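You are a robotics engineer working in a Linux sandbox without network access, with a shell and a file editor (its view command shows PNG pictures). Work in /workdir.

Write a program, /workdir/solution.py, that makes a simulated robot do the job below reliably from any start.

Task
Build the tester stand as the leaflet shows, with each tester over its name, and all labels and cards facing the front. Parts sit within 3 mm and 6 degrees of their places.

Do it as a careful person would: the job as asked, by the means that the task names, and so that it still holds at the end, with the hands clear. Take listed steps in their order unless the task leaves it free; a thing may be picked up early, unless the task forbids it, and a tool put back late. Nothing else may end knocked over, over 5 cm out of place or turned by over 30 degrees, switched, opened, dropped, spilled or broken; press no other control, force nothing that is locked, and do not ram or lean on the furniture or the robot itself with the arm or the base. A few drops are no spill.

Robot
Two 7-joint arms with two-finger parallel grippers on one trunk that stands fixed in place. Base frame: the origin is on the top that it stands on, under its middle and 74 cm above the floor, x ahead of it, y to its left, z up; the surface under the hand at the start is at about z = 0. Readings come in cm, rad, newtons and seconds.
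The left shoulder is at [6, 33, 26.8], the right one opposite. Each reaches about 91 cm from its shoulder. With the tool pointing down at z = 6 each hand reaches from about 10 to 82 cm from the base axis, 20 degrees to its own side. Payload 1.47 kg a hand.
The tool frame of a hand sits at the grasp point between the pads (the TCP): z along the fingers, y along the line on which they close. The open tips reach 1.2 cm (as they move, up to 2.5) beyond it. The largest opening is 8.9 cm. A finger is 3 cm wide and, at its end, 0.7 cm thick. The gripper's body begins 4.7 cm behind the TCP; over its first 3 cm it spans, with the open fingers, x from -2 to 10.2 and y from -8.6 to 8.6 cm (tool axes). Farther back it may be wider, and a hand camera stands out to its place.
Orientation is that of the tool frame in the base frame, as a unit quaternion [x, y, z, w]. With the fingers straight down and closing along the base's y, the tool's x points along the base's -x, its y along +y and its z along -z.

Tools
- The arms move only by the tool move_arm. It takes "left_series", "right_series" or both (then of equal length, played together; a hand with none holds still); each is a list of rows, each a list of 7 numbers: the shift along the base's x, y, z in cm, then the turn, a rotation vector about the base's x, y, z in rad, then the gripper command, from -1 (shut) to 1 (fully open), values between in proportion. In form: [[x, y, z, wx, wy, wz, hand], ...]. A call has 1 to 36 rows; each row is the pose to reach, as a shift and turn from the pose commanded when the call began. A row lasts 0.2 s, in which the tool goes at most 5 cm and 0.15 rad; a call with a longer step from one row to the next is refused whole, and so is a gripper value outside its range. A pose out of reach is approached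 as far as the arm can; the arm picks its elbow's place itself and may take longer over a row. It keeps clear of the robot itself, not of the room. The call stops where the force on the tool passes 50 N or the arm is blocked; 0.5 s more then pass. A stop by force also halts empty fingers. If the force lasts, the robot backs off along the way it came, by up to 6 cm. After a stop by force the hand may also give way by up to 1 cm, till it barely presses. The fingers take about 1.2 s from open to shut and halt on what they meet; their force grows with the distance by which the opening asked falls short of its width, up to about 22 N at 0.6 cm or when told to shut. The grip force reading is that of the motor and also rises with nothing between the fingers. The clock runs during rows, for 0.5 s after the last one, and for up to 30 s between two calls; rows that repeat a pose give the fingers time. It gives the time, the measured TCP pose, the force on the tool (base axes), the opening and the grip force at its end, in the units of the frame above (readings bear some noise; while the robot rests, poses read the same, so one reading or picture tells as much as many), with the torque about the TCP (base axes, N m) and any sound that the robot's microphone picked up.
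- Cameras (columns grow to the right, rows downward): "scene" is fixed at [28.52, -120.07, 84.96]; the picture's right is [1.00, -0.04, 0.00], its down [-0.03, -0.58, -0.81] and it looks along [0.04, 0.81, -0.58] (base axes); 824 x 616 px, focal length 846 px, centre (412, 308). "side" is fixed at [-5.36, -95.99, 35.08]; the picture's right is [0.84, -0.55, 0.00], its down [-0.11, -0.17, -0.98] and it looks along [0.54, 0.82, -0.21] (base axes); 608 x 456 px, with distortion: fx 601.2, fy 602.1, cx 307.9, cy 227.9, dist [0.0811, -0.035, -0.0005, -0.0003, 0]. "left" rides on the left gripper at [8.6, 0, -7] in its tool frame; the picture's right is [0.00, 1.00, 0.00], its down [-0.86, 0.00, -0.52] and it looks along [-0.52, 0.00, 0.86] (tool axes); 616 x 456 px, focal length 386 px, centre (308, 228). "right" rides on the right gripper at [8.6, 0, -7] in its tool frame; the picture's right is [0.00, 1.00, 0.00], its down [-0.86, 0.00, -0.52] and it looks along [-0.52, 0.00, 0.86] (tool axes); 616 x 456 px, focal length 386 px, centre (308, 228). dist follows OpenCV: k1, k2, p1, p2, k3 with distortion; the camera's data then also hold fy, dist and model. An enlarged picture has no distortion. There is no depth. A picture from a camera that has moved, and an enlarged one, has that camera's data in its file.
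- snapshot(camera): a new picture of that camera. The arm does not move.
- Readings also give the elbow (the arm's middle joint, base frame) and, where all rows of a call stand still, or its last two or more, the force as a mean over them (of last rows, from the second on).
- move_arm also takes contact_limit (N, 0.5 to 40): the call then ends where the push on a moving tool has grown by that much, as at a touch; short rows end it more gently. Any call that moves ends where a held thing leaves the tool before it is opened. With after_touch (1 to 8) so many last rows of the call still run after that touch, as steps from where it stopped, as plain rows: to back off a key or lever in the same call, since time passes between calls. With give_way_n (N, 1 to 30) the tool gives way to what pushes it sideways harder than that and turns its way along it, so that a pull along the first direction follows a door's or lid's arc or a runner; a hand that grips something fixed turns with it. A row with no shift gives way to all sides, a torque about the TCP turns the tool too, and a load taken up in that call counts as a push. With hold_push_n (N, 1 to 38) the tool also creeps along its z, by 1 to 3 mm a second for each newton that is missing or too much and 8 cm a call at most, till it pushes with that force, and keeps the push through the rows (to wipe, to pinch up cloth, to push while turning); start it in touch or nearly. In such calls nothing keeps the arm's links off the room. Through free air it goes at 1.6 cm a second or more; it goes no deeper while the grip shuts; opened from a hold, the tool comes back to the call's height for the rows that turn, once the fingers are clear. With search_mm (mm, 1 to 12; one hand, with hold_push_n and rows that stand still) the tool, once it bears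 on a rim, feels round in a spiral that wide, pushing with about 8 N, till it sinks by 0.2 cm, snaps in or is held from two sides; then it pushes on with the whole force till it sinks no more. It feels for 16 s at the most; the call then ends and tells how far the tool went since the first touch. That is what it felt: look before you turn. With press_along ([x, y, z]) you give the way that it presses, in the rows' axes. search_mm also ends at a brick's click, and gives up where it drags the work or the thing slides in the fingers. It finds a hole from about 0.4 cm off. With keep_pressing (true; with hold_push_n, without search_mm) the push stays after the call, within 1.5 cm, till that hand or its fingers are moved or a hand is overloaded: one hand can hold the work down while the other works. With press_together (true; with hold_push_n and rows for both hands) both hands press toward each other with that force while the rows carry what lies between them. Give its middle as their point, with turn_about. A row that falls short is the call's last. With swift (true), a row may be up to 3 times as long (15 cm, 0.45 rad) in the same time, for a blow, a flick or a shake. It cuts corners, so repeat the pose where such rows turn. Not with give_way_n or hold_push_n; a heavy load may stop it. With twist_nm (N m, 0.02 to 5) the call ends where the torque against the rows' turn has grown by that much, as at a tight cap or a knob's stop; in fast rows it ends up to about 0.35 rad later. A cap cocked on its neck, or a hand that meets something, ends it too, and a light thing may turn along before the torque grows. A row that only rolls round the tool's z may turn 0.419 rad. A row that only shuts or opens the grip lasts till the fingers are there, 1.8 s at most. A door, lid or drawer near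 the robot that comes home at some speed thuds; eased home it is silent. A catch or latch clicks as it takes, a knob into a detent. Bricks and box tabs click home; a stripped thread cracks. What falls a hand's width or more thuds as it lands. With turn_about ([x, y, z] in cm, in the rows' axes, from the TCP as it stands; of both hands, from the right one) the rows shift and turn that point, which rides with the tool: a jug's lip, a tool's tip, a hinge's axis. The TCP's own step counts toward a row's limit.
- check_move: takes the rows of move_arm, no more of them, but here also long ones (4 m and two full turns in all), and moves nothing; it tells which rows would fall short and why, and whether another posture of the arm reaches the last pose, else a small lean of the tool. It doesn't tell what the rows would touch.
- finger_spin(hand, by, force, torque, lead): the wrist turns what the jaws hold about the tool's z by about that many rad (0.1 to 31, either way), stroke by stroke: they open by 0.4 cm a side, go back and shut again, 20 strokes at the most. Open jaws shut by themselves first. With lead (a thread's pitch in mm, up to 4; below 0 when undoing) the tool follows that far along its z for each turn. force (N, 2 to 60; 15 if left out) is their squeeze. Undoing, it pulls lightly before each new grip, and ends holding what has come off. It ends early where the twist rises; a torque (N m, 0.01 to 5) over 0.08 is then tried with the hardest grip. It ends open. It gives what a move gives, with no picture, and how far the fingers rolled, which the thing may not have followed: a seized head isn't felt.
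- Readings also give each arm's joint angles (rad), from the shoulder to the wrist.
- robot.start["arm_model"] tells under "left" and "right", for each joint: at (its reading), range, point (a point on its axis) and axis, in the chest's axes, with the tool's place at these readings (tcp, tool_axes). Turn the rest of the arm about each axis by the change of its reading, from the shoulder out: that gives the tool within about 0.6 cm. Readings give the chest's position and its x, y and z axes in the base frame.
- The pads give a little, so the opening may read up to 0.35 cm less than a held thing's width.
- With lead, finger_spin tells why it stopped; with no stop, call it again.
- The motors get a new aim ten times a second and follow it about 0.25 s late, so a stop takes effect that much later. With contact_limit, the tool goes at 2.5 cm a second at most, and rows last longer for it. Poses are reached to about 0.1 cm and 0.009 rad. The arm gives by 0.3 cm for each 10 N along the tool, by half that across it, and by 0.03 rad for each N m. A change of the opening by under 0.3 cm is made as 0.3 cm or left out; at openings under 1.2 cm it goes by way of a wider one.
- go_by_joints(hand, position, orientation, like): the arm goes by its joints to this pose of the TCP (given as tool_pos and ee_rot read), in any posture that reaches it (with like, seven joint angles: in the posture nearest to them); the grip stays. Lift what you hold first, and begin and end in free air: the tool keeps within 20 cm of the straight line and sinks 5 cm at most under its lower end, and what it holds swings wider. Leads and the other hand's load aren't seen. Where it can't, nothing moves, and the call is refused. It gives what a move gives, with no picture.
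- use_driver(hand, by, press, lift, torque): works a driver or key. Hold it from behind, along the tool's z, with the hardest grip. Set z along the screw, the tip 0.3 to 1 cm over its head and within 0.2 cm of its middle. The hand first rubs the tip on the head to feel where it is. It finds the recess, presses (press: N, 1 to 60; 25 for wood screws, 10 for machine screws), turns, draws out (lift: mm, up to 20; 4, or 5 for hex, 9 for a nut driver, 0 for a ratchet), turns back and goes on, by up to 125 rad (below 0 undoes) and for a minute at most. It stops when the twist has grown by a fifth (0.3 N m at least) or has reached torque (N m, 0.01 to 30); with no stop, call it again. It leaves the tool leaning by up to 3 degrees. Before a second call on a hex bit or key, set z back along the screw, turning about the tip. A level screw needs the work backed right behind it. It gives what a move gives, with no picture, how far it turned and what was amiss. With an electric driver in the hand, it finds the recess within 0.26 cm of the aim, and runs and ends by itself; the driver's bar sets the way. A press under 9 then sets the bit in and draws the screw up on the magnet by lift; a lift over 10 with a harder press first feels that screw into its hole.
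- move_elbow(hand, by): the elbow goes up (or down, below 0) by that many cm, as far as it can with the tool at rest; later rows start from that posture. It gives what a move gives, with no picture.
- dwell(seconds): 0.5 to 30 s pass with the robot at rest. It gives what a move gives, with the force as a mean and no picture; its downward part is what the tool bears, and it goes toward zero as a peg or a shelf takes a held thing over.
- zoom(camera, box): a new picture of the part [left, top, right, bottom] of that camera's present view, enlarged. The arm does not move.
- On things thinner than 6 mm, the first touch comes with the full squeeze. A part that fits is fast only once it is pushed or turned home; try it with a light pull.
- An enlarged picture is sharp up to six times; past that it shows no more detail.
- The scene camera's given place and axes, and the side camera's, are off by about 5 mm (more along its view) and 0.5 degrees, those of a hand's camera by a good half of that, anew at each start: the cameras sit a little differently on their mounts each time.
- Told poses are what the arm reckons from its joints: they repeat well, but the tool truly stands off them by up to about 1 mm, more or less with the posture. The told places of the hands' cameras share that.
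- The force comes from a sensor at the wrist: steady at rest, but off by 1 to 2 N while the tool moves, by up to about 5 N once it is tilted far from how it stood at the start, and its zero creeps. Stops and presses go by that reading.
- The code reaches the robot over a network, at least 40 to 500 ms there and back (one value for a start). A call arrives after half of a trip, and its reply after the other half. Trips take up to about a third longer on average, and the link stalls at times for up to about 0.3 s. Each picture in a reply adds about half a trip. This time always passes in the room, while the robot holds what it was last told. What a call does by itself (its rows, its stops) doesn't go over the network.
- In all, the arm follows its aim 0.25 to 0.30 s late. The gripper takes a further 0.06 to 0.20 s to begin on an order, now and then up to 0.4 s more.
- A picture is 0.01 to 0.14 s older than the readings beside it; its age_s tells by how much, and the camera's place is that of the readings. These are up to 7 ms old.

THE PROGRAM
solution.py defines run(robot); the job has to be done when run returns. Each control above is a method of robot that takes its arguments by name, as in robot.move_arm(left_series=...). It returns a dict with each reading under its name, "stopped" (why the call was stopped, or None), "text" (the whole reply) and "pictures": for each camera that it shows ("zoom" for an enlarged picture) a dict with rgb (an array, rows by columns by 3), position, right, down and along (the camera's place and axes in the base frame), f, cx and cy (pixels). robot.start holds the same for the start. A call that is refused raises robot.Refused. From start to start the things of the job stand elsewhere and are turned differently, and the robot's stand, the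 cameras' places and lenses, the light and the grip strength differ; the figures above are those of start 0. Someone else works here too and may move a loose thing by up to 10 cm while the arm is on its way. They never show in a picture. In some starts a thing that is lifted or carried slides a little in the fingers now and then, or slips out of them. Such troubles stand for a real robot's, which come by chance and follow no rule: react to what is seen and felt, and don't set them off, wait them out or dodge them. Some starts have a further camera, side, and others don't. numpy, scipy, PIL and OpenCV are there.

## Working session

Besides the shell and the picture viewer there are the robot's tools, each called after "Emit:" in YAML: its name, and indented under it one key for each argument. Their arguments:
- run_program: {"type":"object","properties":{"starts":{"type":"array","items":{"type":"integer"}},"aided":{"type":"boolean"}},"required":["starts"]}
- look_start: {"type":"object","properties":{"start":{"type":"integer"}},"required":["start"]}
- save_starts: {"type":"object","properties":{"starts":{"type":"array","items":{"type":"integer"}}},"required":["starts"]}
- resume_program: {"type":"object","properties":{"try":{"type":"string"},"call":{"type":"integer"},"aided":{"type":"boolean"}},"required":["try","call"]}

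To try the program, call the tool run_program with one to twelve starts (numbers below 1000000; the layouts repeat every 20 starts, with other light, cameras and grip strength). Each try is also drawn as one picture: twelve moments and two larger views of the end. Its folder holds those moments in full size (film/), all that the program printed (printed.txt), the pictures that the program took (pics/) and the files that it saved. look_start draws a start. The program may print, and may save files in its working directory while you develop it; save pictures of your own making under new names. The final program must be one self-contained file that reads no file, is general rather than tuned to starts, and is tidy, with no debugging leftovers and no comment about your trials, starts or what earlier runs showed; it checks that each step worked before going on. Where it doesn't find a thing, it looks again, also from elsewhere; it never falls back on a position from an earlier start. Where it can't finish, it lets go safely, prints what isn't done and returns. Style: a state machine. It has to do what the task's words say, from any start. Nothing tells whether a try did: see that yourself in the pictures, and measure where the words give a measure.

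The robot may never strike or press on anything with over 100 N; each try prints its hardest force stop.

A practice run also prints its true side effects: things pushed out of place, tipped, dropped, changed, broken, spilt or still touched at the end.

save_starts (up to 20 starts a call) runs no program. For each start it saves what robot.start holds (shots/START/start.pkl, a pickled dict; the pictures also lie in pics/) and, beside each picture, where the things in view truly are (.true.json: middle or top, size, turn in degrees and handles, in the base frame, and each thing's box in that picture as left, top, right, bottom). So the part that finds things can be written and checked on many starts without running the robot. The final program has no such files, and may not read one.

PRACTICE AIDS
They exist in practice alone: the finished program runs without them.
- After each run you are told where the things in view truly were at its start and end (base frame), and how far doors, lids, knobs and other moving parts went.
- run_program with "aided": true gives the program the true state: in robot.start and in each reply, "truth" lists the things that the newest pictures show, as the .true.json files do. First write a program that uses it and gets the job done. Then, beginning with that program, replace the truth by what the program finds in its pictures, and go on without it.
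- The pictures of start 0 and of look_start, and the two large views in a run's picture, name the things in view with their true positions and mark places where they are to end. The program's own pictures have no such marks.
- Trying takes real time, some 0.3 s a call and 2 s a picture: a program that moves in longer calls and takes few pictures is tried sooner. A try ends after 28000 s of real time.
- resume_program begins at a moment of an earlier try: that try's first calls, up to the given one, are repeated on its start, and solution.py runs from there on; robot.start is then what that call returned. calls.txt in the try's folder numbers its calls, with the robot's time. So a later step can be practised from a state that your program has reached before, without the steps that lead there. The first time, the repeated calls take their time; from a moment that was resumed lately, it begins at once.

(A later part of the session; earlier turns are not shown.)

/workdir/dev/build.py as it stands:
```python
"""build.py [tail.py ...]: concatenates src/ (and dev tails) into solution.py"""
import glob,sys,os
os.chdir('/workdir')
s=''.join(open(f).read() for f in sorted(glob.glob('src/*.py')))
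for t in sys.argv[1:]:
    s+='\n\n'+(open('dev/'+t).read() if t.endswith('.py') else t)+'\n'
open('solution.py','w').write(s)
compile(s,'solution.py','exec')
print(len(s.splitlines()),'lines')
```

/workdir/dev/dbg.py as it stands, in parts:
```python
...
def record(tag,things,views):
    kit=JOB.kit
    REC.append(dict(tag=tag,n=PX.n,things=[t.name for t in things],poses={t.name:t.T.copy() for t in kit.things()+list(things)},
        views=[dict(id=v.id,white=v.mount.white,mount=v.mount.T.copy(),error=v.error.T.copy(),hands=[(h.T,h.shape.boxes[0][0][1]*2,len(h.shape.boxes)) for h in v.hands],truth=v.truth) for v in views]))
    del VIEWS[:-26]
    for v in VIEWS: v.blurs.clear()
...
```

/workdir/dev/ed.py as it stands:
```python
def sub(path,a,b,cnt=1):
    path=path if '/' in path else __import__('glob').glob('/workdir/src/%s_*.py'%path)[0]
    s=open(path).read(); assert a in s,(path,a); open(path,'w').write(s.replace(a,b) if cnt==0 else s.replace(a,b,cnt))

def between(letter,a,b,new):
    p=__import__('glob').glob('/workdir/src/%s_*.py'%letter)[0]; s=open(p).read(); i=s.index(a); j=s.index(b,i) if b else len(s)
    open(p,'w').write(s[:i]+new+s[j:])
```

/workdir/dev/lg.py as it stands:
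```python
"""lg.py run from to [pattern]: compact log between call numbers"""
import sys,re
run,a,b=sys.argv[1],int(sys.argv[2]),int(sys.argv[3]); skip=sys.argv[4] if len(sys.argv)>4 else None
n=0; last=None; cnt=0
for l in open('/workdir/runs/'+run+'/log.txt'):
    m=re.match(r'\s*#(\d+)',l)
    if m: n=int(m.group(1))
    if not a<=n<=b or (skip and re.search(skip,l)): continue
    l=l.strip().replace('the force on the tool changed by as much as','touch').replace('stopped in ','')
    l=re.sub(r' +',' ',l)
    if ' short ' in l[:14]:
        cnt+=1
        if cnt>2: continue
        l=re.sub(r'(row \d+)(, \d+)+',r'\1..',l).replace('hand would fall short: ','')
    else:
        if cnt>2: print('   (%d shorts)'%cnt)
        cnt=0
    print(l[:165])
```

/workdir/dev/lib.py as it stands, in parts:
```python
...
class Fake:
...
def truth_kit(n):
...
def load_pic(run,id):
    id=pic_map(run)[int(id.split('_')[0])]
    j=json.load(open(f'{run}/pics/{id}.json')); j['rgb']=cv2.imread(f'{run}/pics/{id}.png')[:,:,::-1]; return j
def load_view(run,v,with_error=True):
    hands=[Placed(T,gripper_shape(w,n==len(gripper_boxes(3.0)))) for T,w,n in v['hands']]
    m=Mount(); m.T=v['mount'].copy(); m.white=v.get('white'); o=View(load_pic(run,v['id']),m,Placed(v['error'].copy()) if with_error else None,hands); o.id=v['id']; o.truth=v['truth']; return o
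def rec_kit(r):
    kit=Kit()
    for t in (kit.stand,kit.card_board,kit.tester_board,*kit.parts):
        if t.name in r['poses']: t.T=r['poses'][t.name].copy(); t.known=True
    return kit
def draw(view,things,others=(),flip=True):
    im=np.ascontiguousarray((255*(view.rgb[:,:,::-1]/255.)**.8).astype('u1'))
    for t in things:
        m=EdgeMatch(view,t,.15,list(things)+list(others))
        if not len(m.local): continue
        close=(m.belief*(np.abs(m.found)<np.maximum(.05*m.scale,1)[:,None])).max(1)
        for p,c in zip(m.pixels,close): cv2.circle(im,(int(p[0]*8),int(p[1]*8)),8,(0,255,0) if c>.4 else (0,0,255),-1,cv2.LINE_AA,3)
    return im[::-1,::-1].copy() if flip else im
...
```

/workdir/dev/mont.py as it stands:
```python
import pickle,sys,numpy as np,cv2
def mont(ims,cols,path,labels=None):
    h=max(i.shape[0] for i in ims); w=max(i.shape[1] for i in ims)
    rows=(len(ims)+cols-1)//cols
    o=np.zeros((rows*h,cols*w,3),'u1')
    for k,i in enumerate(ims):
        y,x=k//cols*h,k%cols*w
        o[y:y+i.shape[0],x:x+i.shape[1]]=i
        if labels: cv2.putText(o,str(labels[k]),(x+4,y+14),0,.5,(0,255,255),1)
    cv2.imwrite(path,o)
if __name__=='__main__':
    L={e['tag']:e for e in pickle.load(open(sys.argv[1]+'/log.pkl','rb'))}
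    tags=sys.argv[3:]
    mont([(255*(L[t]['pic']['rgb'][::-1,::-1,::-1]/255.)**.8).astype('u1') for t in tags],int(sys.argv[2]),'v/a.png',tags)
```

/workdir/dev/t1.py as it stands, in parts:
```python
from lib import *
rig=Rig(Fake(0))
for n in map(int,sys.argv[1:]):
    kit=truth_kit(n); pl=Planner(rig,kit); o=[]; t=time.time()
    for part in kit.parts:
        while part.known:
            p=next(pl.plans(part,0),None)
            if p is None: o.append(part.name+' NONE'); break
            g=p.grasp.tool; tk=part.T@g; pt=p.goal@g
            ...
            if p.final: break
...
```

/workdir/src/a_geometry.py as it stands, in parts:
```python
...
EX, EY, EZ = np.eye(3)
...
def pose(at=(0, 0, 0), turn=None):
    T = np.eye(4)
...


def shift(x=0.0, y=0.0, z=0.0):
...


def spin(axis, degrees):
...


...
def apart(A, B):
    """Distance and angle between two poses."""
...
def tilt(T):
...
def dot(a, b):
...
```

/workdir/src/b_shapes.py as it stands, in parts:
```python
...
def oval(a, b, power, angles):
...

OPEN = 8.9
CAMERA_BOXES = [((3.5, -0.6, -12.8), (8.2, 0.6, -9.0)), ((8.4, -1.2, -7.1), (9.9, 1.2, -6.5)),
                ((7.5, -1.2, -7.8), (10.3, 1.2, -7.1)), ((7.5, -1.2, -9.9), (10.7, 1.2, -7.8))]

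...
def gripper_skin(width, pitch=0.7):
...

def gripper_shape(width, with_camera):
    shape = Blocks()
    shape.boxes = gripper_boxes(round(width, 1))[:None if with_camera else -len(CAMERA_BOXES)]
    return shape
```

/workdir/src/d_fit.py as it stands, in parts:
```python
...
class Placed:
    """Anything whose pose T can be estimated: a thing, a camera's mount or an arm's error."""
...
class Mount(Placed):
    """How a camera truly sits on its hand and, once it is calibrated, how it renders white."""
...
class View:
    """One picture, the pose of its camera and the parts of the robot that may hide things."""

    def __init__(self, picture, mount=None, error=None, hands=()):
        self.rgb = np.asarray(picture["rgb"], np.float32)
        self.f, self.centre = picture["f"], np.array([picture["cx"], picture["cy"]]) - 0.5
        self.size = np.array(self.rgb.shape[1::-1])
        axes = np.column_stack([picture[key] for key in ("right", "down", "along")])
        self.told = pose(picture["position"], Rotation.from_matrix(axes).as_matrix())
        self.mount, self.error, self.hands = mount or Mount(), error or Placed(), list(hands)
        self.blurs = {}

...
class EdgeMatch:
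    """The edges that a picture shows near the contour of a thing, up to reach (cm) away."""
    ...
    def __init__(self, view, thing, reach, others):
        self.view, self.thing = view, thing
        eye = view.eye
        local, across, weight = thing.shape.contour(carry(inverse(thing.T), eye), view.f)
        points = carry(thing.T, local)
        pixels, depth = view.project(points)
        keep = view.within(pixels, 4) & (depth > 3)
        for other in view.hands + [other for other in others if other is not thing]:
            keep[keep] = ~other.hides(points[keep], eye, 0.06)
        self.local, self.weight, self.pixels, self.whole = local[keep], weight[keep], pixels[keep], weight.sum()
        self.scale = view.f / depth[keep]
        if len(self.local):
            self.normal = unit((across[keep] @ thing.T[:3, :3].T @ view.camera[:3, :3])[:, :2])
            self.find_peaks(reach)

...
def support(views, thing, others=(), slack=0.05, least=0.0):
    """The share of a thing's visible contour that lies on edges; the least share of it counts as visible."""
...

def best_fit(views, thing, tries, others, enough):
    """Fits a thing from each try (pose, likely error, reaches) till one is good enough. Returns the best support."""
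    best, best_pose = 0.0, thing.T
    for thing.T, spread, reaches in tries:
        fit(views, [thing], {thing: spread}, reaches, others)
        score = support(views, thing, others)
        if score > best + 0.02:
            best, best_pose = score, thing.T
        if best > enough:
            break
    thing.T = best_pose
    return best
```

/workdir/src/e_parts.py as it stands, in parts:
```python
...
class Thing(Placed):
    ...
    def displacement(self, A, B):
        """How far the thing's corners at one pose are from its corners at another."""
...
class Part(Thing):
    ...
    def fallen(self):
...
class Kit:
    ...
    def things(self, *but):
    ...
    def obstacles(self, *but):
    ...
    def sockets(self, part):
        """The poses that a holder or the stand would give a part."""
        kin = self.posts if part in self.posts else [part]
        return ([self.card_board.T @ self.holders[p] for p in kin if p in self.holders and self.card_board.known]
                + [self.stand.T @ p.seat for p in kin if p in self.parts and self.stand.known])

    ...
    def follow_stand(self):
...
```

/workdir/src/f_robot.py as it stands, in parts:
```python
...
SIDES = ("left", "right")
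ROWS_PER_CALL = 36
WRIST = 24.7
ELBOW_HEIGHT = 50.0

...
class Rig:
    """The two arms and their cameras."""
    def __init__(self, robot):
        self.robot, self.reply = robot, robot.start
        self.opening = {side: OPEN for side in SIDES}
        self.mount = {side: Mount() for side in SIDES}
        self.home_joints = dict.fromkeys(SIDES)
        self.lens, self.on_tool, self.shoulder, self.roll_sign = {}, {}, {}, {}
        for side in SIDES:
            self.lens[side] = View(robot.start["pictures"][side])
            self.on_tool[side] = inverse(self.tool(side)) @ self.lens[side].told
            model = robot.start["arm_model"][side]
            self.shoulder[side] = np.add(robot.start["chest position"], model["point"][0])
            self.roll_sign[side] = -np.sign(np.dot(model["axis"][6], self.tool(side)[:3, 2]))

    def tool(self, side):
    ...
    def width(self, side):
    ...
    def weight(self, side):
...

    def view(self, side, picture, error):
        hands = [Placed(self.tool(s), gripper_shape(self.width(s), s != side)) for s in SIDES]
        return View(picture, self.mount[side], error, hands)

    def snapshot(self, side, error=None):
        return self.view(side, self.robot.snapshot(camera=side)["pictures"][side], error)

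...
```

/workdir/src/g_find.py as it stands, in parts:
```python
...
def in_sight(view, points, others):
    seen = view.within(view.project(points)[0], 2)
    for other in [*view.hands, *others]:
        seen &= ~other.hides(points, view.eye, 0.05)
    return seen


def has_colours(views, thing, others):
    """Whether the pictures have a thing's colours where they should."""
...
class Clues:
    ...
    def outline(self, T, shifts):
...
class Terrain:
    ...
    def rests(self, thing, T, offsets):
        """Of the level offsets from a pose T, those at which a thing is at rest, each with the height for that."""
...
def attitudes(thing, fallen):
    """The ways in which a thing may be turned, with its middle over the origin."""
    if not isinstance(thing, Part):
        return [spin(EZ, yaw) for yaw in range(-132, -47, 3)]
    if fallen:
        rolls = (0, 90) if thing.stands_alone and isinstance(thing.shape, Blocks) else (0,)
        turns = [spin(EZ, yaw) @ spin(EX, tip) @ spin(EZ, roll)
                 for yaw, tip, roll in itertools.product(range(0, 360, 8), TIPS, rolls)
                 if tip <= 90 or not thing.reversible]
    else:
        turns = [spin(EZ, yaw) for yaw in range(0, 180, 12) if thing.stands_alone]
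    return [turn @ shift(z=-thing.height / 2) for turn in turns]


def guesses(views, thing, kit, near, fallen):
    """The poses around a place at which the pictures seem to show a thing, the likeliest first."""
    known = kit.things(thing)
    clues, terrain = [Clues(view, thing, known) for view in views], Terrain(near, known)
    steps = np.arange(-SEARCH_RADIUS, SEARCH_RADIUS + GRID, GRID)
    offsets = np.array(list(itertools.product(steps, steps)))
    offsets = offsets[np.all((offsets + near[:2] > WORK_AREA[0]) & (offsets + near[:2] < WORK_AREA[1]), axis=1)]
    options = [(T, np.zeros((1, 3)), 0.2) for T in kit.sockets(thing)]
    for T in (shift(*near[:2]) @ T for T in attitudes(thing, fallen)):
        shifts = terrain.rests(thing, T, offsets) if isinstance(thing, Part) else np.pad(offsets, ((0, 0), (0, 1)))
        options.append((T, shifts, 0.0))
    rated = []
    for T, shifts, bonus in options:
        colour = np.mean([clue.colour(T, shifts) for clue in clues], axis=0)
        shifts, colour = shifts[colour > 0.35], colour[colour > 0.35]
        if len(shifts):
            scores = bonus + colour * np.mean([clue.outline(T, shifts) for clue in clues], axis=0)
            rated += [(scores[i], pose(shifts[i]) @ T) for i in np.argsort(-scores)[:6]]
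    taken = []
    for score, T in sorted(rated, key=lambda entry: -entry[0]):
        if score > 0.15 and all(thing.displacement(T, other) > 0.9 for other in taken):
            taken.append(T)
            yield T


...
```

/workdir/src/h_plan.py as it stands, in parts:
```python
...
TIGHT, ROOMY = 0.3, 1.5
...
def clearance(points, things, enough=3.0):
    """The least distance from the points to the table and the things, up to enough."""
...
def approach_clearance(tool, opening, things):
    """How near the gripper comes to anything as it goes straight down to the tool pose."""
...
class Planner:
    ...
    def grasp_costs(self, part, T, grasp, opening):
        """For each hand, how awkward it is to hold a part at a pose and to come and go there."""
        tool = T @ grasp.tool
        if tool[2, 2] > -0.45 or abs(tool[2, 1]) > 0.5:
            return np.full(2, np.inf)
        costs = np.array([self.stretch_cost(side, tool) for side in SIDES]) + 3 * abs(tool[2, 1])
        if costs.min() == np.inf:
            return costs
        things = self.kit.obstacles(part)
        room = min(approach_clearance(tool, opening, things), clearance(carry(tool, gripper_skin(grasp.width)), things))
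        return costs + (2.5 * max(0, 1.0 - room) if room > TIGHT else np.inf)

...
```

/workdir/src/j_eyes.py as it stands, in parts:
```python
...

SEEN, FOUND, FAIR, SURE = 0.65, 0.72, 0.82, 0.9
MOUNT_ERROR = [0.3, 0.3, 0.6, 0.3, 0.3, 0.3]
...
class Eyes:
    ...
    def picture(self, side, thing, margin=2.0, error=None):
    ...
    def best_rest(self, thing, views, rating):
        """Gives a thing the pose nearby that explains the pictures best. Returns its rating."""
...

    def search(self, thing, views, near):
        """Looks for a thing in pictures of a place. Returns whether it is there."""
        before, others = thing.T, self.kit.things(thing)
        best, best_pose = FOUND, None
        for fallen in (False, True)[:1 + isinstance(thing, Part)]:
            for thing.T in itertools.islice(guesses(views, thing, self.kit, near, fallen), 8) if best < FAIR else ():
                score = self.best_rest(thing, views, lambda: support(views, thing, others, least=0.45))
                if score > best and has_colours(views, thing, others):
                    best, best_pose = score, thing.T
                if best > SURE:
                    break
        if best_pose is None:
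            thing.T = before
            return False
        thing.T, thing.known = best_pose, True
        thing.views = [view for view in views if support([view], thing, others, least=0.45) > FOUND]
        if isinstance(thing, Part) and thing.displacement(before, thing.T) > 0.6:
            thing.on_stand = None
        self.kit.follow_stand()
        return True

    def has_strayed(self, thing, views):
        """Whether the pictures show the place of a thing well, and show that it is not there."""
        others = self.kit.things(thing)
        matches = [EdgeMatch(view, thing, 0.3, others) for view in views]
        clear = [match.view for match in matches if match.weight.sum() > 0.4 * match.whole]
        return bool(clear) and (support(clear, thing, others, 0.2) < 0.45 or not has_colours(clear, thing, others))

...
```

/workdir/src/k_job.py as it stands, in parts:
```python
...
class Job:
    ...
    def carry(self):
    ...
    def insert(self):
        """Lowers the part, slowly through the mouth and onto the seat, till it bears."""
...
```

View /workdir/runs/016_start6/film.png

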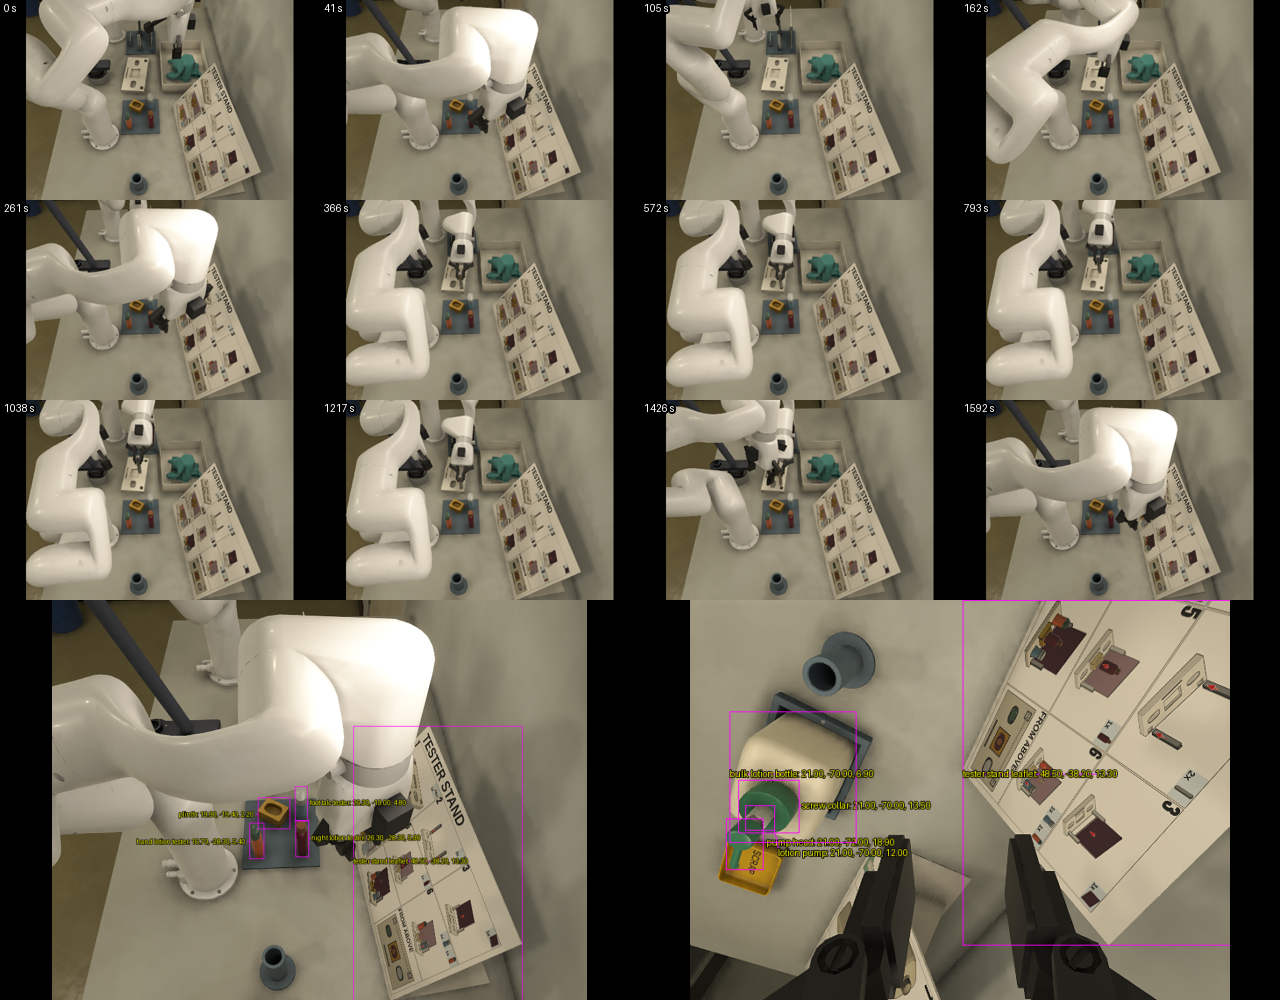

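```bash
cd /workdir; python3 dev/lg.py 016_start6 690 930 "measure_load|search|STRAYED" | cut -c1-150 | tail -75; grep -n "^13[0-9]\|^17[0-3]" runs/016_start6/arm.txt | cut -c1-170; cat dev/r1.py
```

```text
TROUBLE the right post does not go in
#710 t=1217 rt=715 RECOVER right post
#711 check_load right post left -> True [22. -8.61 1.05] y-97.5 t1.0 err [-0.04 0.22 -0.05] dyaw 0.5 sup [0.93]
#712 move_arm left [22.13, -7.99, 22.01] F [0.6, 1.1, 0.0] w 1.41
#715 track stand right -> True [18.96 0.69 -0.05] y-97.1 t0.2 err [ 0.06 -0.11 -0.05] dyaw -0.1 sup [0.98]
#715 t=1226 rt=722 CARRY right post
#717 t=1229 rt=723 ALIGN right post
miss 0.034 held-nominal [ 0.45 -0.01 -0.06 -0.51 2.43 -0.25]
#746 t=1269 rt=749 INSERT right post
#747 move_arm left [21.97, -8.06, 10.04] F [1.0, 1.3, 0.0] w 1.41 row 16 (left hand): touch
TROUBLE the right post does not go in
#747 t=1277 rt=751 RECOVER right post
#748 check_load right post left -> True [22.01 -8.59 1.04] y-97.5 t1.4 err [ 0.03 0.23 -0.06] dyaw 0.5 ttilt 1 sup [0.94]
#749 move_arm left [22.11, -7.98, 21.97] F [0.7, 0.8, 0.2] w 1.41
#752 track stand right -> True [18.95 0.69 -0.02] y-97.1 t0.2 err [ 0.04 -0.11 -0.02] dyaw -0.1 sup [0.98]
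#752 t=1286 rt=756 CARRY right post
#754 t=1288 rt=757 ALIGN right post
miss 0.056 held-nominal [ 0.5 -0.02 -0.09 -0.51 2.87 -0.15]
#787 t=1339 rt=782 INSERT right post
#788 move_arm left [22.04, -8.02, 11.07] F [0.6, 1.1, -0.1] w 1.41 row 11 (left hand): touch
TROUBLE the right post does not go in
#788 t=1342 rt=783 RECOVER right post
#789 check_load right post left -> True [22.03 -8.61 2.05] y-97.0 t0.8 err [-0.02 0.24 -0.05] dyaw -0.0 sup [0.92]
#790 move_arm left [22.03, -7.99, 22.04] F [0.6, 1.2, -0.1] w 1.41
#793 track stand right -> True [18.96 0.69 -0.03] y-97.1 t0.2 err [ 0.05 -0.11 -0.03] dyaw -0.1 sup [0.98]
#793 t=1350 rt=788 CARRY right post
#795 t=1353 rt=788 ALIGN right post
miss 0.025 held-nominal [ 0.47 -0.03 -0.14 -0.55 2.99 -0.26]
#826 t=1400 rt=814 INSERT right post
#827 move_arm left [21.94, -8.04, 10.07] F [1.2, 2.0, 0.3] w 1.41 row 15 (left hand): touch
TROUBLE the right post does not go in
#827 t=1404 rt=816 RECOVER right post
#828 check_load right post left -> True [21.95 -8.65 1.08] y-96.9 t1.0 err [-0.02 0.2 -0.02] dyaw 0.1 ttilt 1 sup [0.96]
#829 move_arm left [22.06, -7.94, 21.94] F [0.9, 1.2, -0.2] w 1.41
#832 track stand right -> True [18.93 0.67 -0.04] y-97.2 t0.2 err [ 0.03 -0.13 -0.04] dyaw -0.2 sup [0.98]
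#832 t=1412 rt=820 CARRY right post
#834 t=1415 rt=821 ALIGN right post
miss 0.031 held-nominal [ 0.65 -0.01 0.07 -0.37 2.27 -0.29]
#864 t=1456 rt=847 INSERT right post
#865 move_arm left [21.97, -8.06, 9.64] F [1.2, 3.1, -0.2] w 1.41
left 0.03
#865 t=1465 rt=850 RELEASE right post
#866 move_arm left [21.86, -8.17, 9.8] F [0.7, 0.6, 0.6] w 2.4 row 1 (left hand): the arm was blocked (forearm on something out
#867 move_arm left [21.85, -8.11, 18.27] F [0.6, 0.8, 0.7] w 2.4
#867 t=1470 rt=851 VERIFY right post
#874 measure_seated right post -> True [21.94 -8.84 0.45] y-96.9 t0.8 err [0.08 0.03 0.05] dyaw 0.1 sup [0.97, 0.99, 0.85, 0.91]
#874 measure_seated stand -> False [18.88 0.82 0.04] y-97.0 t0.2 err [-0.02 0.12 0.04] dyaw 0.0 sup [0.0, 0.0, 0.95, 1.0]
on stand [ 0.04 -0.02 0.01 0.46 0.34 0.07]
#874 t=1473 rt=854 CHOOSE right post
#874 t=1473 rt=854 LOCATE left post
#879 track left post left -> False [21.01 19.91 0.74] y-90.4 t0.2 err [-1.39 0.32 -0.06] dyaw -4.4 sup [0.39]
#891 t=1516 rt=875 MAKE_PLAN left post
plan right cost 0.0 w 1.6 yaw -176>-7 lean -0 final
#898 t=1534 rt=882 APPROACH left post
#902 track left post right -> True [22.41 19.46 0.74] y-86.3 t0.4 err [ 0.02 -0.1 -0.06] dyaw -0.3 sup [1.0]
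#903 t=1543 rt=886 TAKE left post
#905 move_arm right [22.44, 19.44, 9.74] F [0.1, -0.3, 1.0] w 3.44
#906 track left post right -> False [22.41 19.46 0.74] y-86.3 t0.4 err [ 0.02 -0.1 -0.06] dyaw -0.3 sup [0.0]
TROUBLE the left post is not between the fingers
#906 t=1550 rt=888 RECOVER left post
#907 move_arm right [22.43, 19.49, 22.0] F [0.2, -0.6, 1.1] w 3.44
#907 t=1556 rt=889 CHOOSE left post
#907 t=1556 rt=889 LOCATE left post
#912 track left post left -> True [22.34 19.51 0.74] y-86.7 t0.2 err [-0.04 -0.08 -0.06] dyaw -0.7 sup [0.91]
#912 t=1565 rt=893 MAKE_PLAN left post
plan right cost 0.0 w 1.6 yaw -177>-7 lean -0 final
#915 t=1570 rt=895 APPROACH left post
#919 track left post right -> True [22.39 19.51 0.72] y-86.6 t0.2 err [ 0.01 -0.09 -0.08] dyaw -0.6 sup [0.95]
#920 t=1578 rt=898 TAKE left post
#922 move_arm right [22.4, 19.55, 9.69] F [-0.3, -0.5, 1.2] w 3.44
#923 track left post right -> False [22.39 19.51 0.72] y-86.6 t0.2 err [ 0.01 -0.09 -0.08] dyaw -0.6 sup [0.0]
TROUBLE the left post is not between the fingers
#923 t=1584 rt=900 RECOVER left post
#923 t=1584 rt=900 FINISH left post
END cpu 210 rss 359 MB
60:130 move_arm right [15.22, -21.3, 28.56] yaw -105 q [ 37 -57  13 147   3 102 -31] elbow [-12.12, -45.19, 46.99] easy -1
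61:131 move_arm right [9.45, -16.09, 29.82] yaw 30 q [  92  -70    0  153   -9   92 -119] elbow [6.91, -58.79, 41.6] easy -104
62:132 move_elbow right [9.45, -16.09, 29.82] yaw 30 q [  92  -70    0  153   -9   92 -119] elbow [6.91, -58.79, 41.6] easy -104
63:138 move_arm left [21.92, -8.08, 9.99] yaw -97 q [ 160  -48 -120  162  -31  -35  133] elbow [29.58, 36.59, 44.49] easy 145
64:139 move_arm left [22.4, -7.89, 11.45] yaw -97 q [ 156  -46 -116  163  -31  -33  136] elbow [28.7, 38.0, 45.4] easy 144
77:170 move_arm left [22.11, -8.06, 11.54] yaw -97 q [ 156  -46 -116  163  -31  -33  136] elbow [28.6, 37.81, 45.6] easy 144
78:171 move_arm left [22.09, -7.97, 11.6] yaw -97 q [ 156  -46 -115  163  -31  -33  136] elbow [28.51, 37.9, 45.59] easy 144
79:172 move_arm left [21.87, -8.08, 9.92] yaw -98 q [ 160  -48 -120  162  -30  -35  132] elbow [29.81, 36.77, 44.3] easy 144
80:173 move_arm left [22.31, -7.84, 11.44] yaw -97 q [ 155  -47 -115  163  -30  -32  134] elbow [28.89, 38.31, 45.11] easy 144
from lib import *
run=sys.argv[1]; R=pickle.load(open(run+'/rec.pkl','rb'))
ims=[];lab=[]
for n in map(int,sys.argv[3:]):
  for r in R:
    if r['n']==n:
        kit=rec_kit(r); th=[t for t in kit.things() if t.name in r['things']] or kit.things()
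        for v in r['views']:
            w=load_view(run,v); ims.append(draw(w,th,kit.things())); lab.append(v['id'])
        break
mont(ims,int(sys.argv[2]),'v/a.png',lab)
```

```bash
cd /workdir; grep "#866" runs/016_start6/log.txt; python3 - <<'E'
import pickle,numpy as np
np.set_printoptions(precision=2,suppress=True)
s=pickle.load(open('shots/0/start.pkl','rb')); m=s['arm_model']['left']
A=np.array(m['tool_axes']); t=np.array(m['tcp'])
print(A)
for p,a,r in zip(m['point'],m['axis'],m['range']): print((np.array(p)-t)@A.T, np.array(a)@A.T, np.degrees(r))
E
python3 dev/r1.py runs/016_start6 3 35 77; python3 - <<'E'
import sys; sys.path.insert(0,'/workdir/dev')
from lib import *
run='/workdir/runs/016_start6'; R=pickle.load(open(run+'/rec.pkl','rb'))
ims=[];lab=[]
for n in (35,77):
    r=[r for r in R if r['n']==n][-1]; kit=rec_kit(r)
    for v in r['views']:
        w=load_view(run,v); ims.append(draw(w,kit.things())); lab.append(v['id'])
mont(ims,3,'/workdir/v/a.png',lab)
E
```

```text
      #866 move_arm left [21.86, -8.17, 9.8] F [0.7, 0.6, 0.6] w 2.4 stopped in row 1 (left hand): the arm was blocked (forearm on something out 
[[-1. -0. -0.]
 [-0.  1.  0.]
 [ 0.  0. -1.]]
[35.33 12.18  7.  ] [ 0. -0.  1.] [-175.  175.]
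[35.33 12.18  7.  ] [-0.99  0.15  0.  ] [-116.  118.]
[ 37.74  28.2  -17.42] [-0.08 -0.55  0.83] [-175.  175.]
[ 33.54  25.77 -19.43] [-0.59  0.7   0.4 ] [ -3. 181.]
[  5.67   5.05 -24.68] [ 0.75  0.66 -0.05] [-175.  175.]
[  5.67   5.05 -24.68] [-0.67  0.75  0.  ] [-95. 178.]
[ -0.01  -0.   -14.98] [ 0.  0. -1.] [-175.  175.]
```

View /workdir/v/a.png

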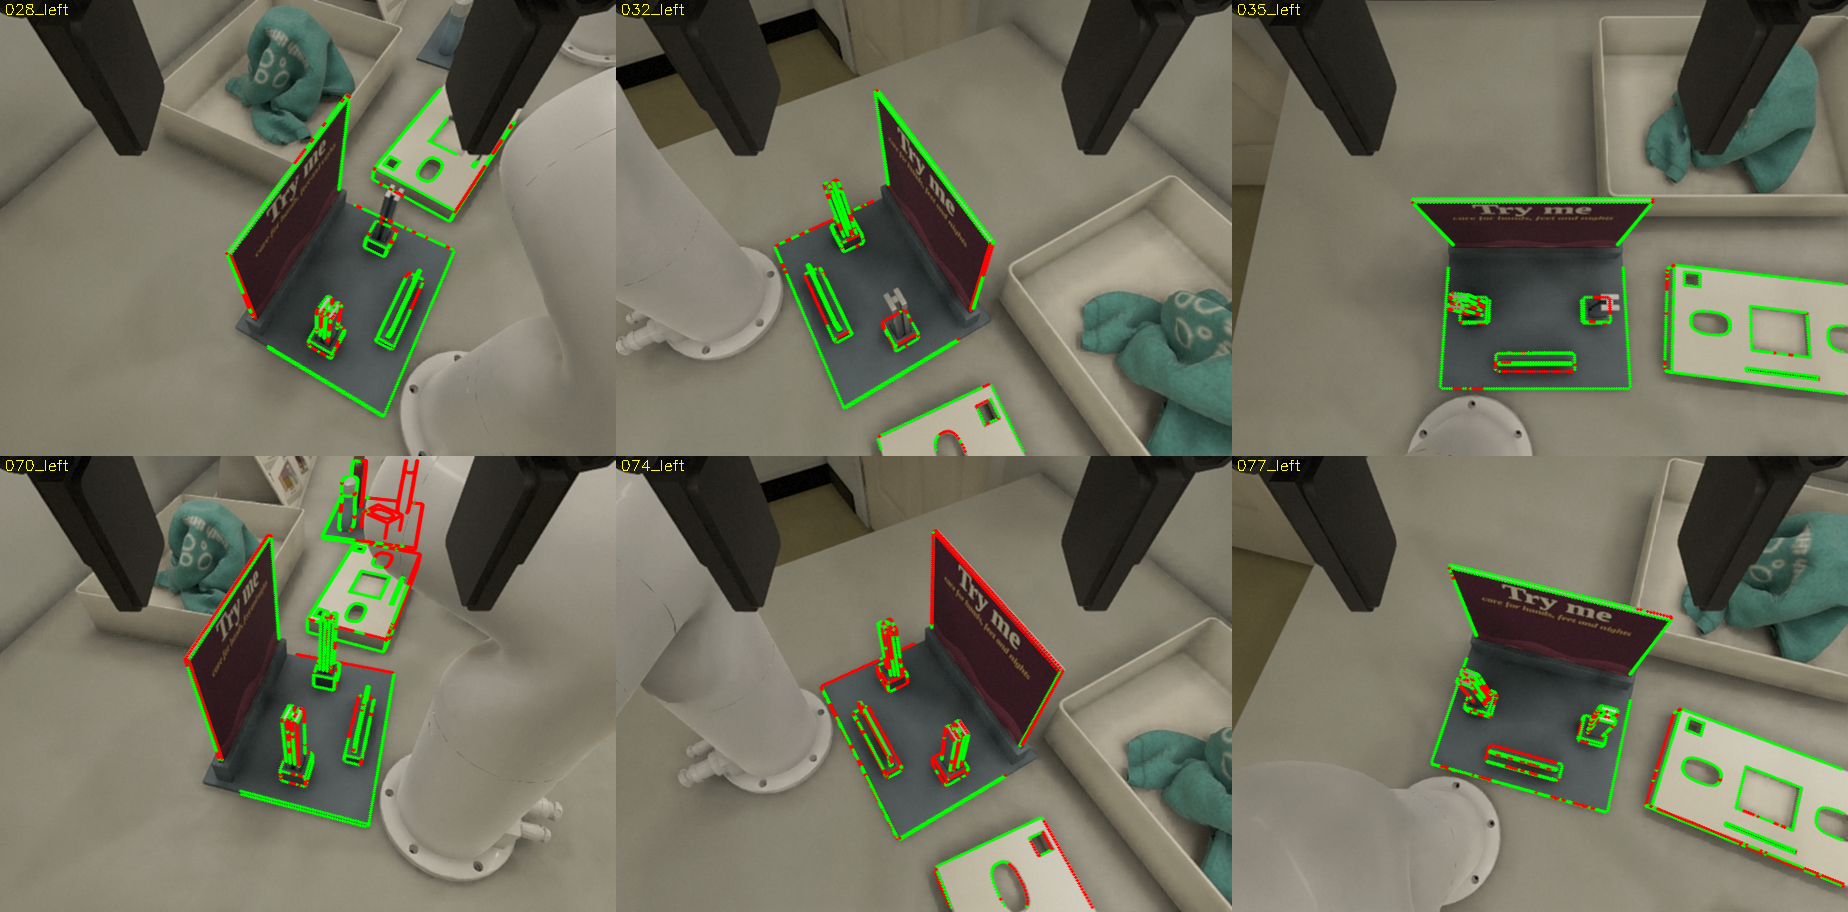

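```bash
cd /workdir; python3 - <<'E'
import sys; sys.path.insert(0,'dev')
from ed import *
# arms as occluders, wrist bulge
sub('b','''def gripper_shape(width, with_camera):''','''def wrist_skin():
    """Points around all that the wrist's side joint may take up, whichever way it is turned."""
    ring = oval(12.5, 12.5, 2, np.arange(24) * np.pi / 12)
    return np.vstack([np.c_[ring * share, np.full(24, z - WRIST)] for share, z in ((1, -3), (1, 3), (0.7, 5))])


class Arm:
    """The links of an arm, as a string of balls through the given points."""

    RADIUS = 7.0

    def __init__(self, joints):
        self.balls = np.vstack([np.linspace(a, b, 8) for a, b in itertools.pairwise(joints)])

    def hides(self, points, eye, margin):
        rays, balls = points - eye, self.balls - eye
        along = np.clip(balls @ rays.T / dot(rays, rays), 0, 1)
        return (np.linalg.norm(balls[:, None] - along[..., None] * rays, axis=-1) < self.RADIUS + margin).any(axis=0)


def gripper_shape(width, with_camera):''')
sub('b','OPEN = 8.9\n','OPEN = 8.9\nWRIST = 24.7\n')
sub('f','WRIST = 24.7\n','')
sub('d','''    def __init__(self, picture, mount=None, error=None, hands=()):
        self.rgb = np.asarray(picture["rgb"], np.float32)''','''    def __init__(self, picture, side, mount=None, error=None, limbs=()):
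        self.rgb, self.side = np.asarray(picture["rgb"], np.float32), side''')
sub('d','self.mount, self.error, self.hands = mount or Mount(), error or Placed(), list(hands)','self.mount, self.error, self.limbs = mount or Mount(), error or Placed(), list(limbs)')
sub('d','view.hands + [other','view.limbs + [other')
sub('g','[*view.hands, *others]','[*view.limbs, *others]')
sub('f','View(robot.start["pictures"][side])','View(robot.start["pictures"][side], side)')
between('f','    def view(self, side, picture, error):','    def snapshot(','''    def arm(self, side):
        shoulder = self.shoulder[side]
        return Arm([shoulder * (1, 1, 0), shoulder, self.reply[side + "_elbow"], carry(self.tool(side), -EZ * WRIST)])

    def view(self, side, picture, error):
        hands = [Placed(self.tool(s), gripper_shape(self.width(s), s != side)) for s in SIDES]
        return View(picture, side, self.mount[side], error, hands + [self.arm(s) for s in SIDES])

''')
# planner
sub('h','''        if costs.min() == np.inf:
            return costs
        things = self.kit.obstacles(part)
        room = min(approach_clearance(tool, opening, things), clearance(carry(tool, gripper_skin(grasp.width)), things))
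        return costs + (2.5 * max(0, 1.0 - room) if room > TIGHT else np.inf)''','''        things, eye = self.kit.obstacles(part), carry(tool, self.rig.on_tool[SIDES[0]][:3, 3])
        if costs.min() == np.inf or any(thing.hides(tool[None, :3, 3], eye, 0.0)[0] for thing in things):
            return np.full(2, np.inf)
        room = min(approach_clearance(tool, opening, things), clearance(carry(tool, gripper_skin(grasp.width)), things),
                   clearance(carry(tool, wrist_skin()), things) - 1.0)
        return costs + (2.5 * max(0, 1.0 - room) if room > TIGHT else np.inf)''')
sub('h','''for side in SIDES]) + 3 * abs(tool[2, 1])''','''for side in SIDES])
        costs += 3 * abs(tool[2, 1]) + max(0, 135 - tilt(tool)) / 8''')
# sockets: own first
sub('e','kin = self.posts if part in self.posts else [part]','kin = [part] + [post for post in self.posts if part in self.posts and post is not part]')
between('g','    options = [(T, np.zeros((1, 3)), 0.2)','    taken = []','''    rated = []
    for T in (shift(*near[:2]) @ T for T in attitudes(thing, fallen)):
        shifts = terrain.rests(thing, T, offsets) if isinstance(thing, Part) else np.pad(offsets, ((0, 0), (0, 1)))
        colour = np.mean([clue.colour(T, shifts) for clue in clues], axis=0)
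        shifts, colour = shifts[colour > 0.35], colour[colour > 0.35]
        if len(shifts):
            scores = colour * np.mean([clue.outline(T, shifts) for clue in clues], axis=0)
            rated += [(scores[i], pose(shifts[i]) @ T) for i in np.argsort(-scores)[:6]]
''')
between('j','    def search(self, thing, views, near):','    def has_strayed(','''    def weigh(self, thing, views):
        """How well pictures show a thing near its pose, and those that do; in doubt a closer look decides."""
        others = self.kit.things(thing)
        score = self.best_rest(thing, views, lambda: support(views, thing, others, least=0.45))
        if score < DOUBTFUL or not has_colours(views, thing, others):
            return 0.0, []
        if score < SURE:
            close = self.picture(views[-1].side, thing)
            if is_clear(close, thing, others):
                views = views + [close]
                score = self.best_rest(thing, views, lambda: support([close], thing, others))
        return score, [view for view in views if support([view], thing, others, least=0.45) > FOUND]

    def search(self, thing, views, near):
        """Looks for a thing in pictures of a place: in its sockets, standing, fallen. Returns whether it is there."""
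        kit, before = self.kit, thing.T
        free = [T for T in kit.sockets(thing) if all(apart(T, part.T)[0] > 1 for part in kit.things(thing))]
        best, best_pose, best_views = FOUND, None, []
        for tries in [free, guesses(views, thing, kit, near, False), guesses(views, thing, kit, near, True)]:
            for thing.T in itertools.islice(tries, 8 * (best < FAIR)):
                score, showing = self.weigh(thing, views)
                if score > best:
                    best, best_pose, best_views = score, thing.T, showing
                if best > SURE:
                    break
        if best_pose is None:
            thing.T = before
            return False
        thing.T, thing.views, thing.known = best_pose, best_views, True
        if isinstance(thing, Part) and thing.displacement(before, thing.T) > 0.6:
            thing.on_stand = None
        kit.follow_stand()
        return True

''')
sub('j','''        matches = [EdgeMatch(view, thing, 0.3, others) for view in views]
        clear = [match.view for match in matches if match.weight.sum() > 0.4 * match.whole]
''','''        clear = [view for view in views if is_clear(view, thing, others)]
''')
sub('j','SEEN, FOUND, FAIR, SURE = 0.65, 0.72, 0.82, 0.9','DOUBTFUL, SEEN, FOUND, FAIR, SURE = 0.5, 0.65, 0.75, 0.82, 0.9')
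sub('d','''def best_fit(''','''def is_clear(view, thing, others):
    """Whether a picture has a good part of a thing's place in sight."""
    match = EdgeMatch(view, thing, 0.3, others)
    return match.weight.sum() > 0.4 * match.whole


def best_fit(''')
sub('g','''        return [spin(EZ, yaw) for yaw in range(-132, -47, 3)]''','''        return [spin(EZ, yaw) for yaw in range(-132, -47, 3) if not fallen]''')
# dev
sub('dev/dbg.py',"hands=[(h.T,h.shape.boxes[0][0][1]*2,len(h.shape.boxes)) for h in v.hands]","side=v.side,hands=[(h.T,h.shape.boxes[0][0][1]*2,len(h.shape.boxes)) for h in v.limbs[:2]],arms=[a.balls for a in v.limbs[2:]]")
sub('dev/lib.py',"    m=Mount(); m.T=v['mount']","    for b in v.get('arms',()): a=Arm(b[:2]); a.balls=b; hands.append(a)\n    m=Mount(); m.T=v['mount']")
sub('dev/lib.py',"View(load_pic(run,v['id']),m,","View(load_pic(run,v['id']),v.get('side'),m,")
E
grep -n "hands" src/*.py | head; cd dev; python3 t1.py 5 6; cd ..;  python3 dev/build.py dbg.py
```

```text
src/e_parts.py:148:    """The space behind the work that the hands keep out of, for the sake of what stands there."""
src/f_robot.py:164:        hands = [Placed(self.tool(s), gripper_shape(self.width(s), s != side)) for s in SIDES]
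src/f_robot.py:165:        return View(picture, side, self.mount[side], error, hands + [self.arm(s) for s in SIDES])
src/h_plan.py:157:        """The grasps with which a part can be seated: each with the seat and the costs for both hands."""
src/i_move.py:15:    """Takes the hands along planned routes, the idle one out of the other's way."""
src/j_eyes.py:28:    """Keeps the poses of the things true to what the hands' cameras show."""
src/j_eyes.py:238:        """Measures a held part against the stand with both hands' cameras. Returns whether both were seen."""
src/k_job.py:261:        """Goes on with a part that is still held, or else gets the hands clear and looks anew."""
5 20s right p R0.9 0>1/-0 | left po L1.7 0>1/-0 | header  L0.2 -90>-89/-0 | plinth R1.3 -58>1/7 | night l R2.4 177>0/-0 relay(13,13) | night l R0.4 0>1/15 | foot ta L1.8 5>1/30 | hand lo L3.1 5>0/-0 relay(30,-6) | hand lo R1.1 0>1/35 | price t R3.1 -90>-89/-18
6 21s right p R0.0 0>-7/-0 | left po L3.2 -90>83/45 | header  L0.4 90>83/-0 | plinth L4.3 148>45/-15 relay(17,-18) | plinth L1.9 -45>-7/7 | night l L0.9 0>-7/15 | foot talc NONE | hand lo L4.4 -180>90/-0 relay(26,-24) | hand lo R1.4 -90>-7/30 | price t R2.9 90>83/12
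2211 lines
```

```bash
cd /workdir; python3 - <<'E'
import sys; sys.path.insert(0,'dev')
from ed import *
sub('h','clearance(carry(tool, wrist_skin()), things) - 1.0)','clearance(carry(tool, wrist_skin()), set(things) - {self.kit.trunk}) - 1.0)')
sub('dev/t1.py','rig=Rig(Fake(0))\n','')
sub('dev/t1.py','kit=truth_kit(n);','rig=Rig(Fake(n)); kit=truth_kit(n);')
E
cd dev; (python3 t1.py 0 1 2 3 4 5 6 7 8 9 > ../v/p1.txt & python3 t1.py 10 11 12 13 14 15 16 17 18 19 > ../v/p2.txt; wait); cat ../v/p1.txt ../v/p2.txt | sed 's/right p /rp /;s/left po /lp /;s/header  /H /g;s/plinth /P /g;s/night l /N /g;s/foot ta /F /g;s/hand lo /L /g;s/price t /T /g;s/-0 /0 /g'
```

```text
0 5s rp R0.0 -3>2/0 | lp L0.6 -3>2/0 | H L0.2 -93>-88/0 | P R1.5 -89>2/11 | N R1.1 0>2/15 | F L1.1 0>2/45 | L L3.1 0>2/25 | T R2.8 87>92/12
1 11s rp R0.0 4>-7/0 | lp R0.5 4>-7/0 | H L0.2 94>83/0 | P L1.6 -85>-7/7 | N L2.5 0>-7/15 | F R4.4 -141>90/0 relay(31,-23) | F L1.5 0>-7/35 | L L1.4 -105>-7/30 | T L3.0 94>83/12
2 7s rp L0.3 3>-5/0 | lp L0.8 3>-5/0 | H L0.2 93>85/0 | P R2.0 -94>-5/7 | N L0.4 11>-5/15 | F L1.1 11>-5/45 | L L3.7 11>-5/25 | T R2.7 93>85/12
3 19s rp R0.0 -6>-3/0 | lp L1.6 -6>-3/0 | H L0.2 84>87/0 | P L2.6 -5>-3/30 | N L0.5 0>-3/15 | F L3.9 -34>90/0 relay(22,-16) | F L1.1 0>-3/45 | L L3.4 -180>135/0 relay(16,7) | L R1.1 -45>-3/35 | T R2.8 84>87/12
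4 11s rp R0.0 0>12/0 | lp R0.8 0>12/0 | H L0.4 90>102/0 | N L1.3 -4>12/15 | F L1.2 -4>12/45 | L L4.0 86>90/-15 relay(14,-11) | L L1.6 -180>-168/-38 | T R3.2 90>102/12
5 18s rp R0.9 0>1/0 | lp L1.7 0>1/0 | H L0.2 -90>-89/0 | P R1.3 -58>1/7 | N R2.4 177>0/0 relay(13,13) | N R0.4 0>1/15 | F L1.3 5>1/45 | L L3.1 5>0/0 relay(30,-6) | L R1.1 0>1/35 | T R3.1 -90>-89/-18
6 19s rp R0.0 0>-7/0 | lp L3.2 -90>83/45 | H L0.4 90>83/0 | P L4.3 148>45/-15 relay(17,-18) | P L1.9 -45>-7/7 | N L0.9 0>-7/15 | F L1.7 0>-7/30 | L L3.9 -180>135/20 relay(17,-18) | L R1.2 -45>-7/45 | T R2.9 90>83/12
7 11s rp R0.0 0>11/0 | lp L1.4 0>11/0 | H L0.3 -90>-79/0 | P L1.6 -88>11/7 | N R1.5 88>11/15 | F L1.1 -8>11/45 | L L3.3 172>135/0 relay(15,7) | L R1.1 -45>11/35 | T R2.8 -90>-79/-18
8 9s rp L0.2 2>2/0 | lp L2.2 92>-88/-45 | H L0.2 -88>-88/0 | P L1.3 -23>2/7 | N R2.4 -43>-90/0 relay(23,14) | N R0.4 0>2/15 | F L1.1 -1>2/45 | L R1.1 168>2/35 | T R2.7 92>92/12
9 11s rp R0.0 -2>-7/0 | lp R1.2 -2>-7/0 | H L0.2 88>83/0 | P L1.3 41>-7/7 | N L0.8 -1>-7/15 | F L1.1 -1>-7/45 | L L3.4 179>-180/0 relay(15,8) | L R1.1 0>-7/35 | T R3.0 88>83/12
10 12s rp L0.0 1>-3/0 | lp L0.3 1>-3/0 | H L0.2 91>87/0 | P L1.7 -89>-3/7 | N R0.4 -76>-3/15 | F R3.2 83>-3/35 | L R3.3 -180>-180/15 relay(31,20) | L R1.1 0>-3/35 | T L2.3 91>87/12
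11 13s rp R0.0 0>14/0 | lp R0.5 0>14/0 | H R0.2 -90>-76/0 | P L1.8 34>14/7 | N R0.4 135>14/15 | F L1.7 15>14/30 | L L3.7 105>90/-30 relay(15,-12) | L L1.4 0>14/30 | T R3.1 -90>-76/12
12 20s rp L0.0 0>1/0 | lp L0.3 0>1/0 | H L0.2 -90>-89/0 | P L3.4 -175>90/0 relay(21,3) | P L1.3 0>1/7 | N R0.8 68>1/15 | F L1.1 -7>1/45 | L L3.3 83>90/-15 relay(21,-9) | L L1.1 0>1/35 | T L2.4 90>91/12
13 13s rp R0.0 -1>-2/0 | lp R2.3 -1>-2/15 | H L0.2 89>88/0 | P L1.3 -116>-2/7 | N L0.6 -6>-2/15 | F L1.3 -52>-2/45 | L R3.4 -11>0/-30 relay(16,9) | L R1.1 0>-2/35 | T R2.9 -91>-92/-18
14 6s rp R0.2 -6>-10/0 | lp R1.4 -6>-10/0 | H L0.2 84>80/0 | P L1.3 -34>-10/7 | N L1.1 11>-10/15 | F L1.5 11>-10/35 | L L1.9 -46>-10/35 | T R3.0 84>80/12
15 6s rp L0.0 0>4/0 | lp R0.0 0>4/0 | H R0.2 -90>-86/0 | P L1.4 -135>4/7 | N R1.3 57>4/15 | F L2.1 1>4/30 | L R1.1 -135>4/35 | T L2.7 90>94/12
16 6s rp L0.1 0>11/0 | lp L0.6 0>11/0 | H L0.2 -90>-79/0 | P L1.3 105>11/7 | N L0.4 0>11/15 | F R2.1 135>11/25 | L R1.4 169>11/30 | T R2.8 -90>-79/-18
17 18s rp R0.0 -1>6/0 | lp L1.4 -1>6/0 | H L0.3 89>96/0 | P L1.3 -26>6/7 | N L0.4 -31>6/15 | F L3.1 167>0/0 relay(20,-18) | F L1.1 0>6/45 | L L3.4 -179>135/0 relay(29,-18) | L R1.1 -45>6/35 | T R2.9 89>96/12
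18 9s rp L0.0 -2>5/0 | lp L0.4 -2>5/0 | H L0.2 -92>-85/0 | P L3.5 1>-135/0 relay(18,2) | P L1.3 -45>5/7 | N R1.2 4>5/15 | F L1.1 4>5/45 | L L4.0 4>5/25 | T R2.7 88>95/12
19 5s rp R0.0 0>4/0 | lp L1.4 0>4/0 | H L0.2 -90>-86/0 | P L1.3 -65>4/7 | N L0.8 2>4/15 | F L1.1 2>4/45 | L L1.2 -118>4/35 | T R2.8 90>94/12
```

```bash
cd /workdir; python3 dev/build.py dbg.py; rm -rf runs/015_*; du -sh runs; df -h /workdir | tail -1
```

```text
2211 lines
1.6G	runs
/dev/vda        252G  3.1G   79G   4% /
```

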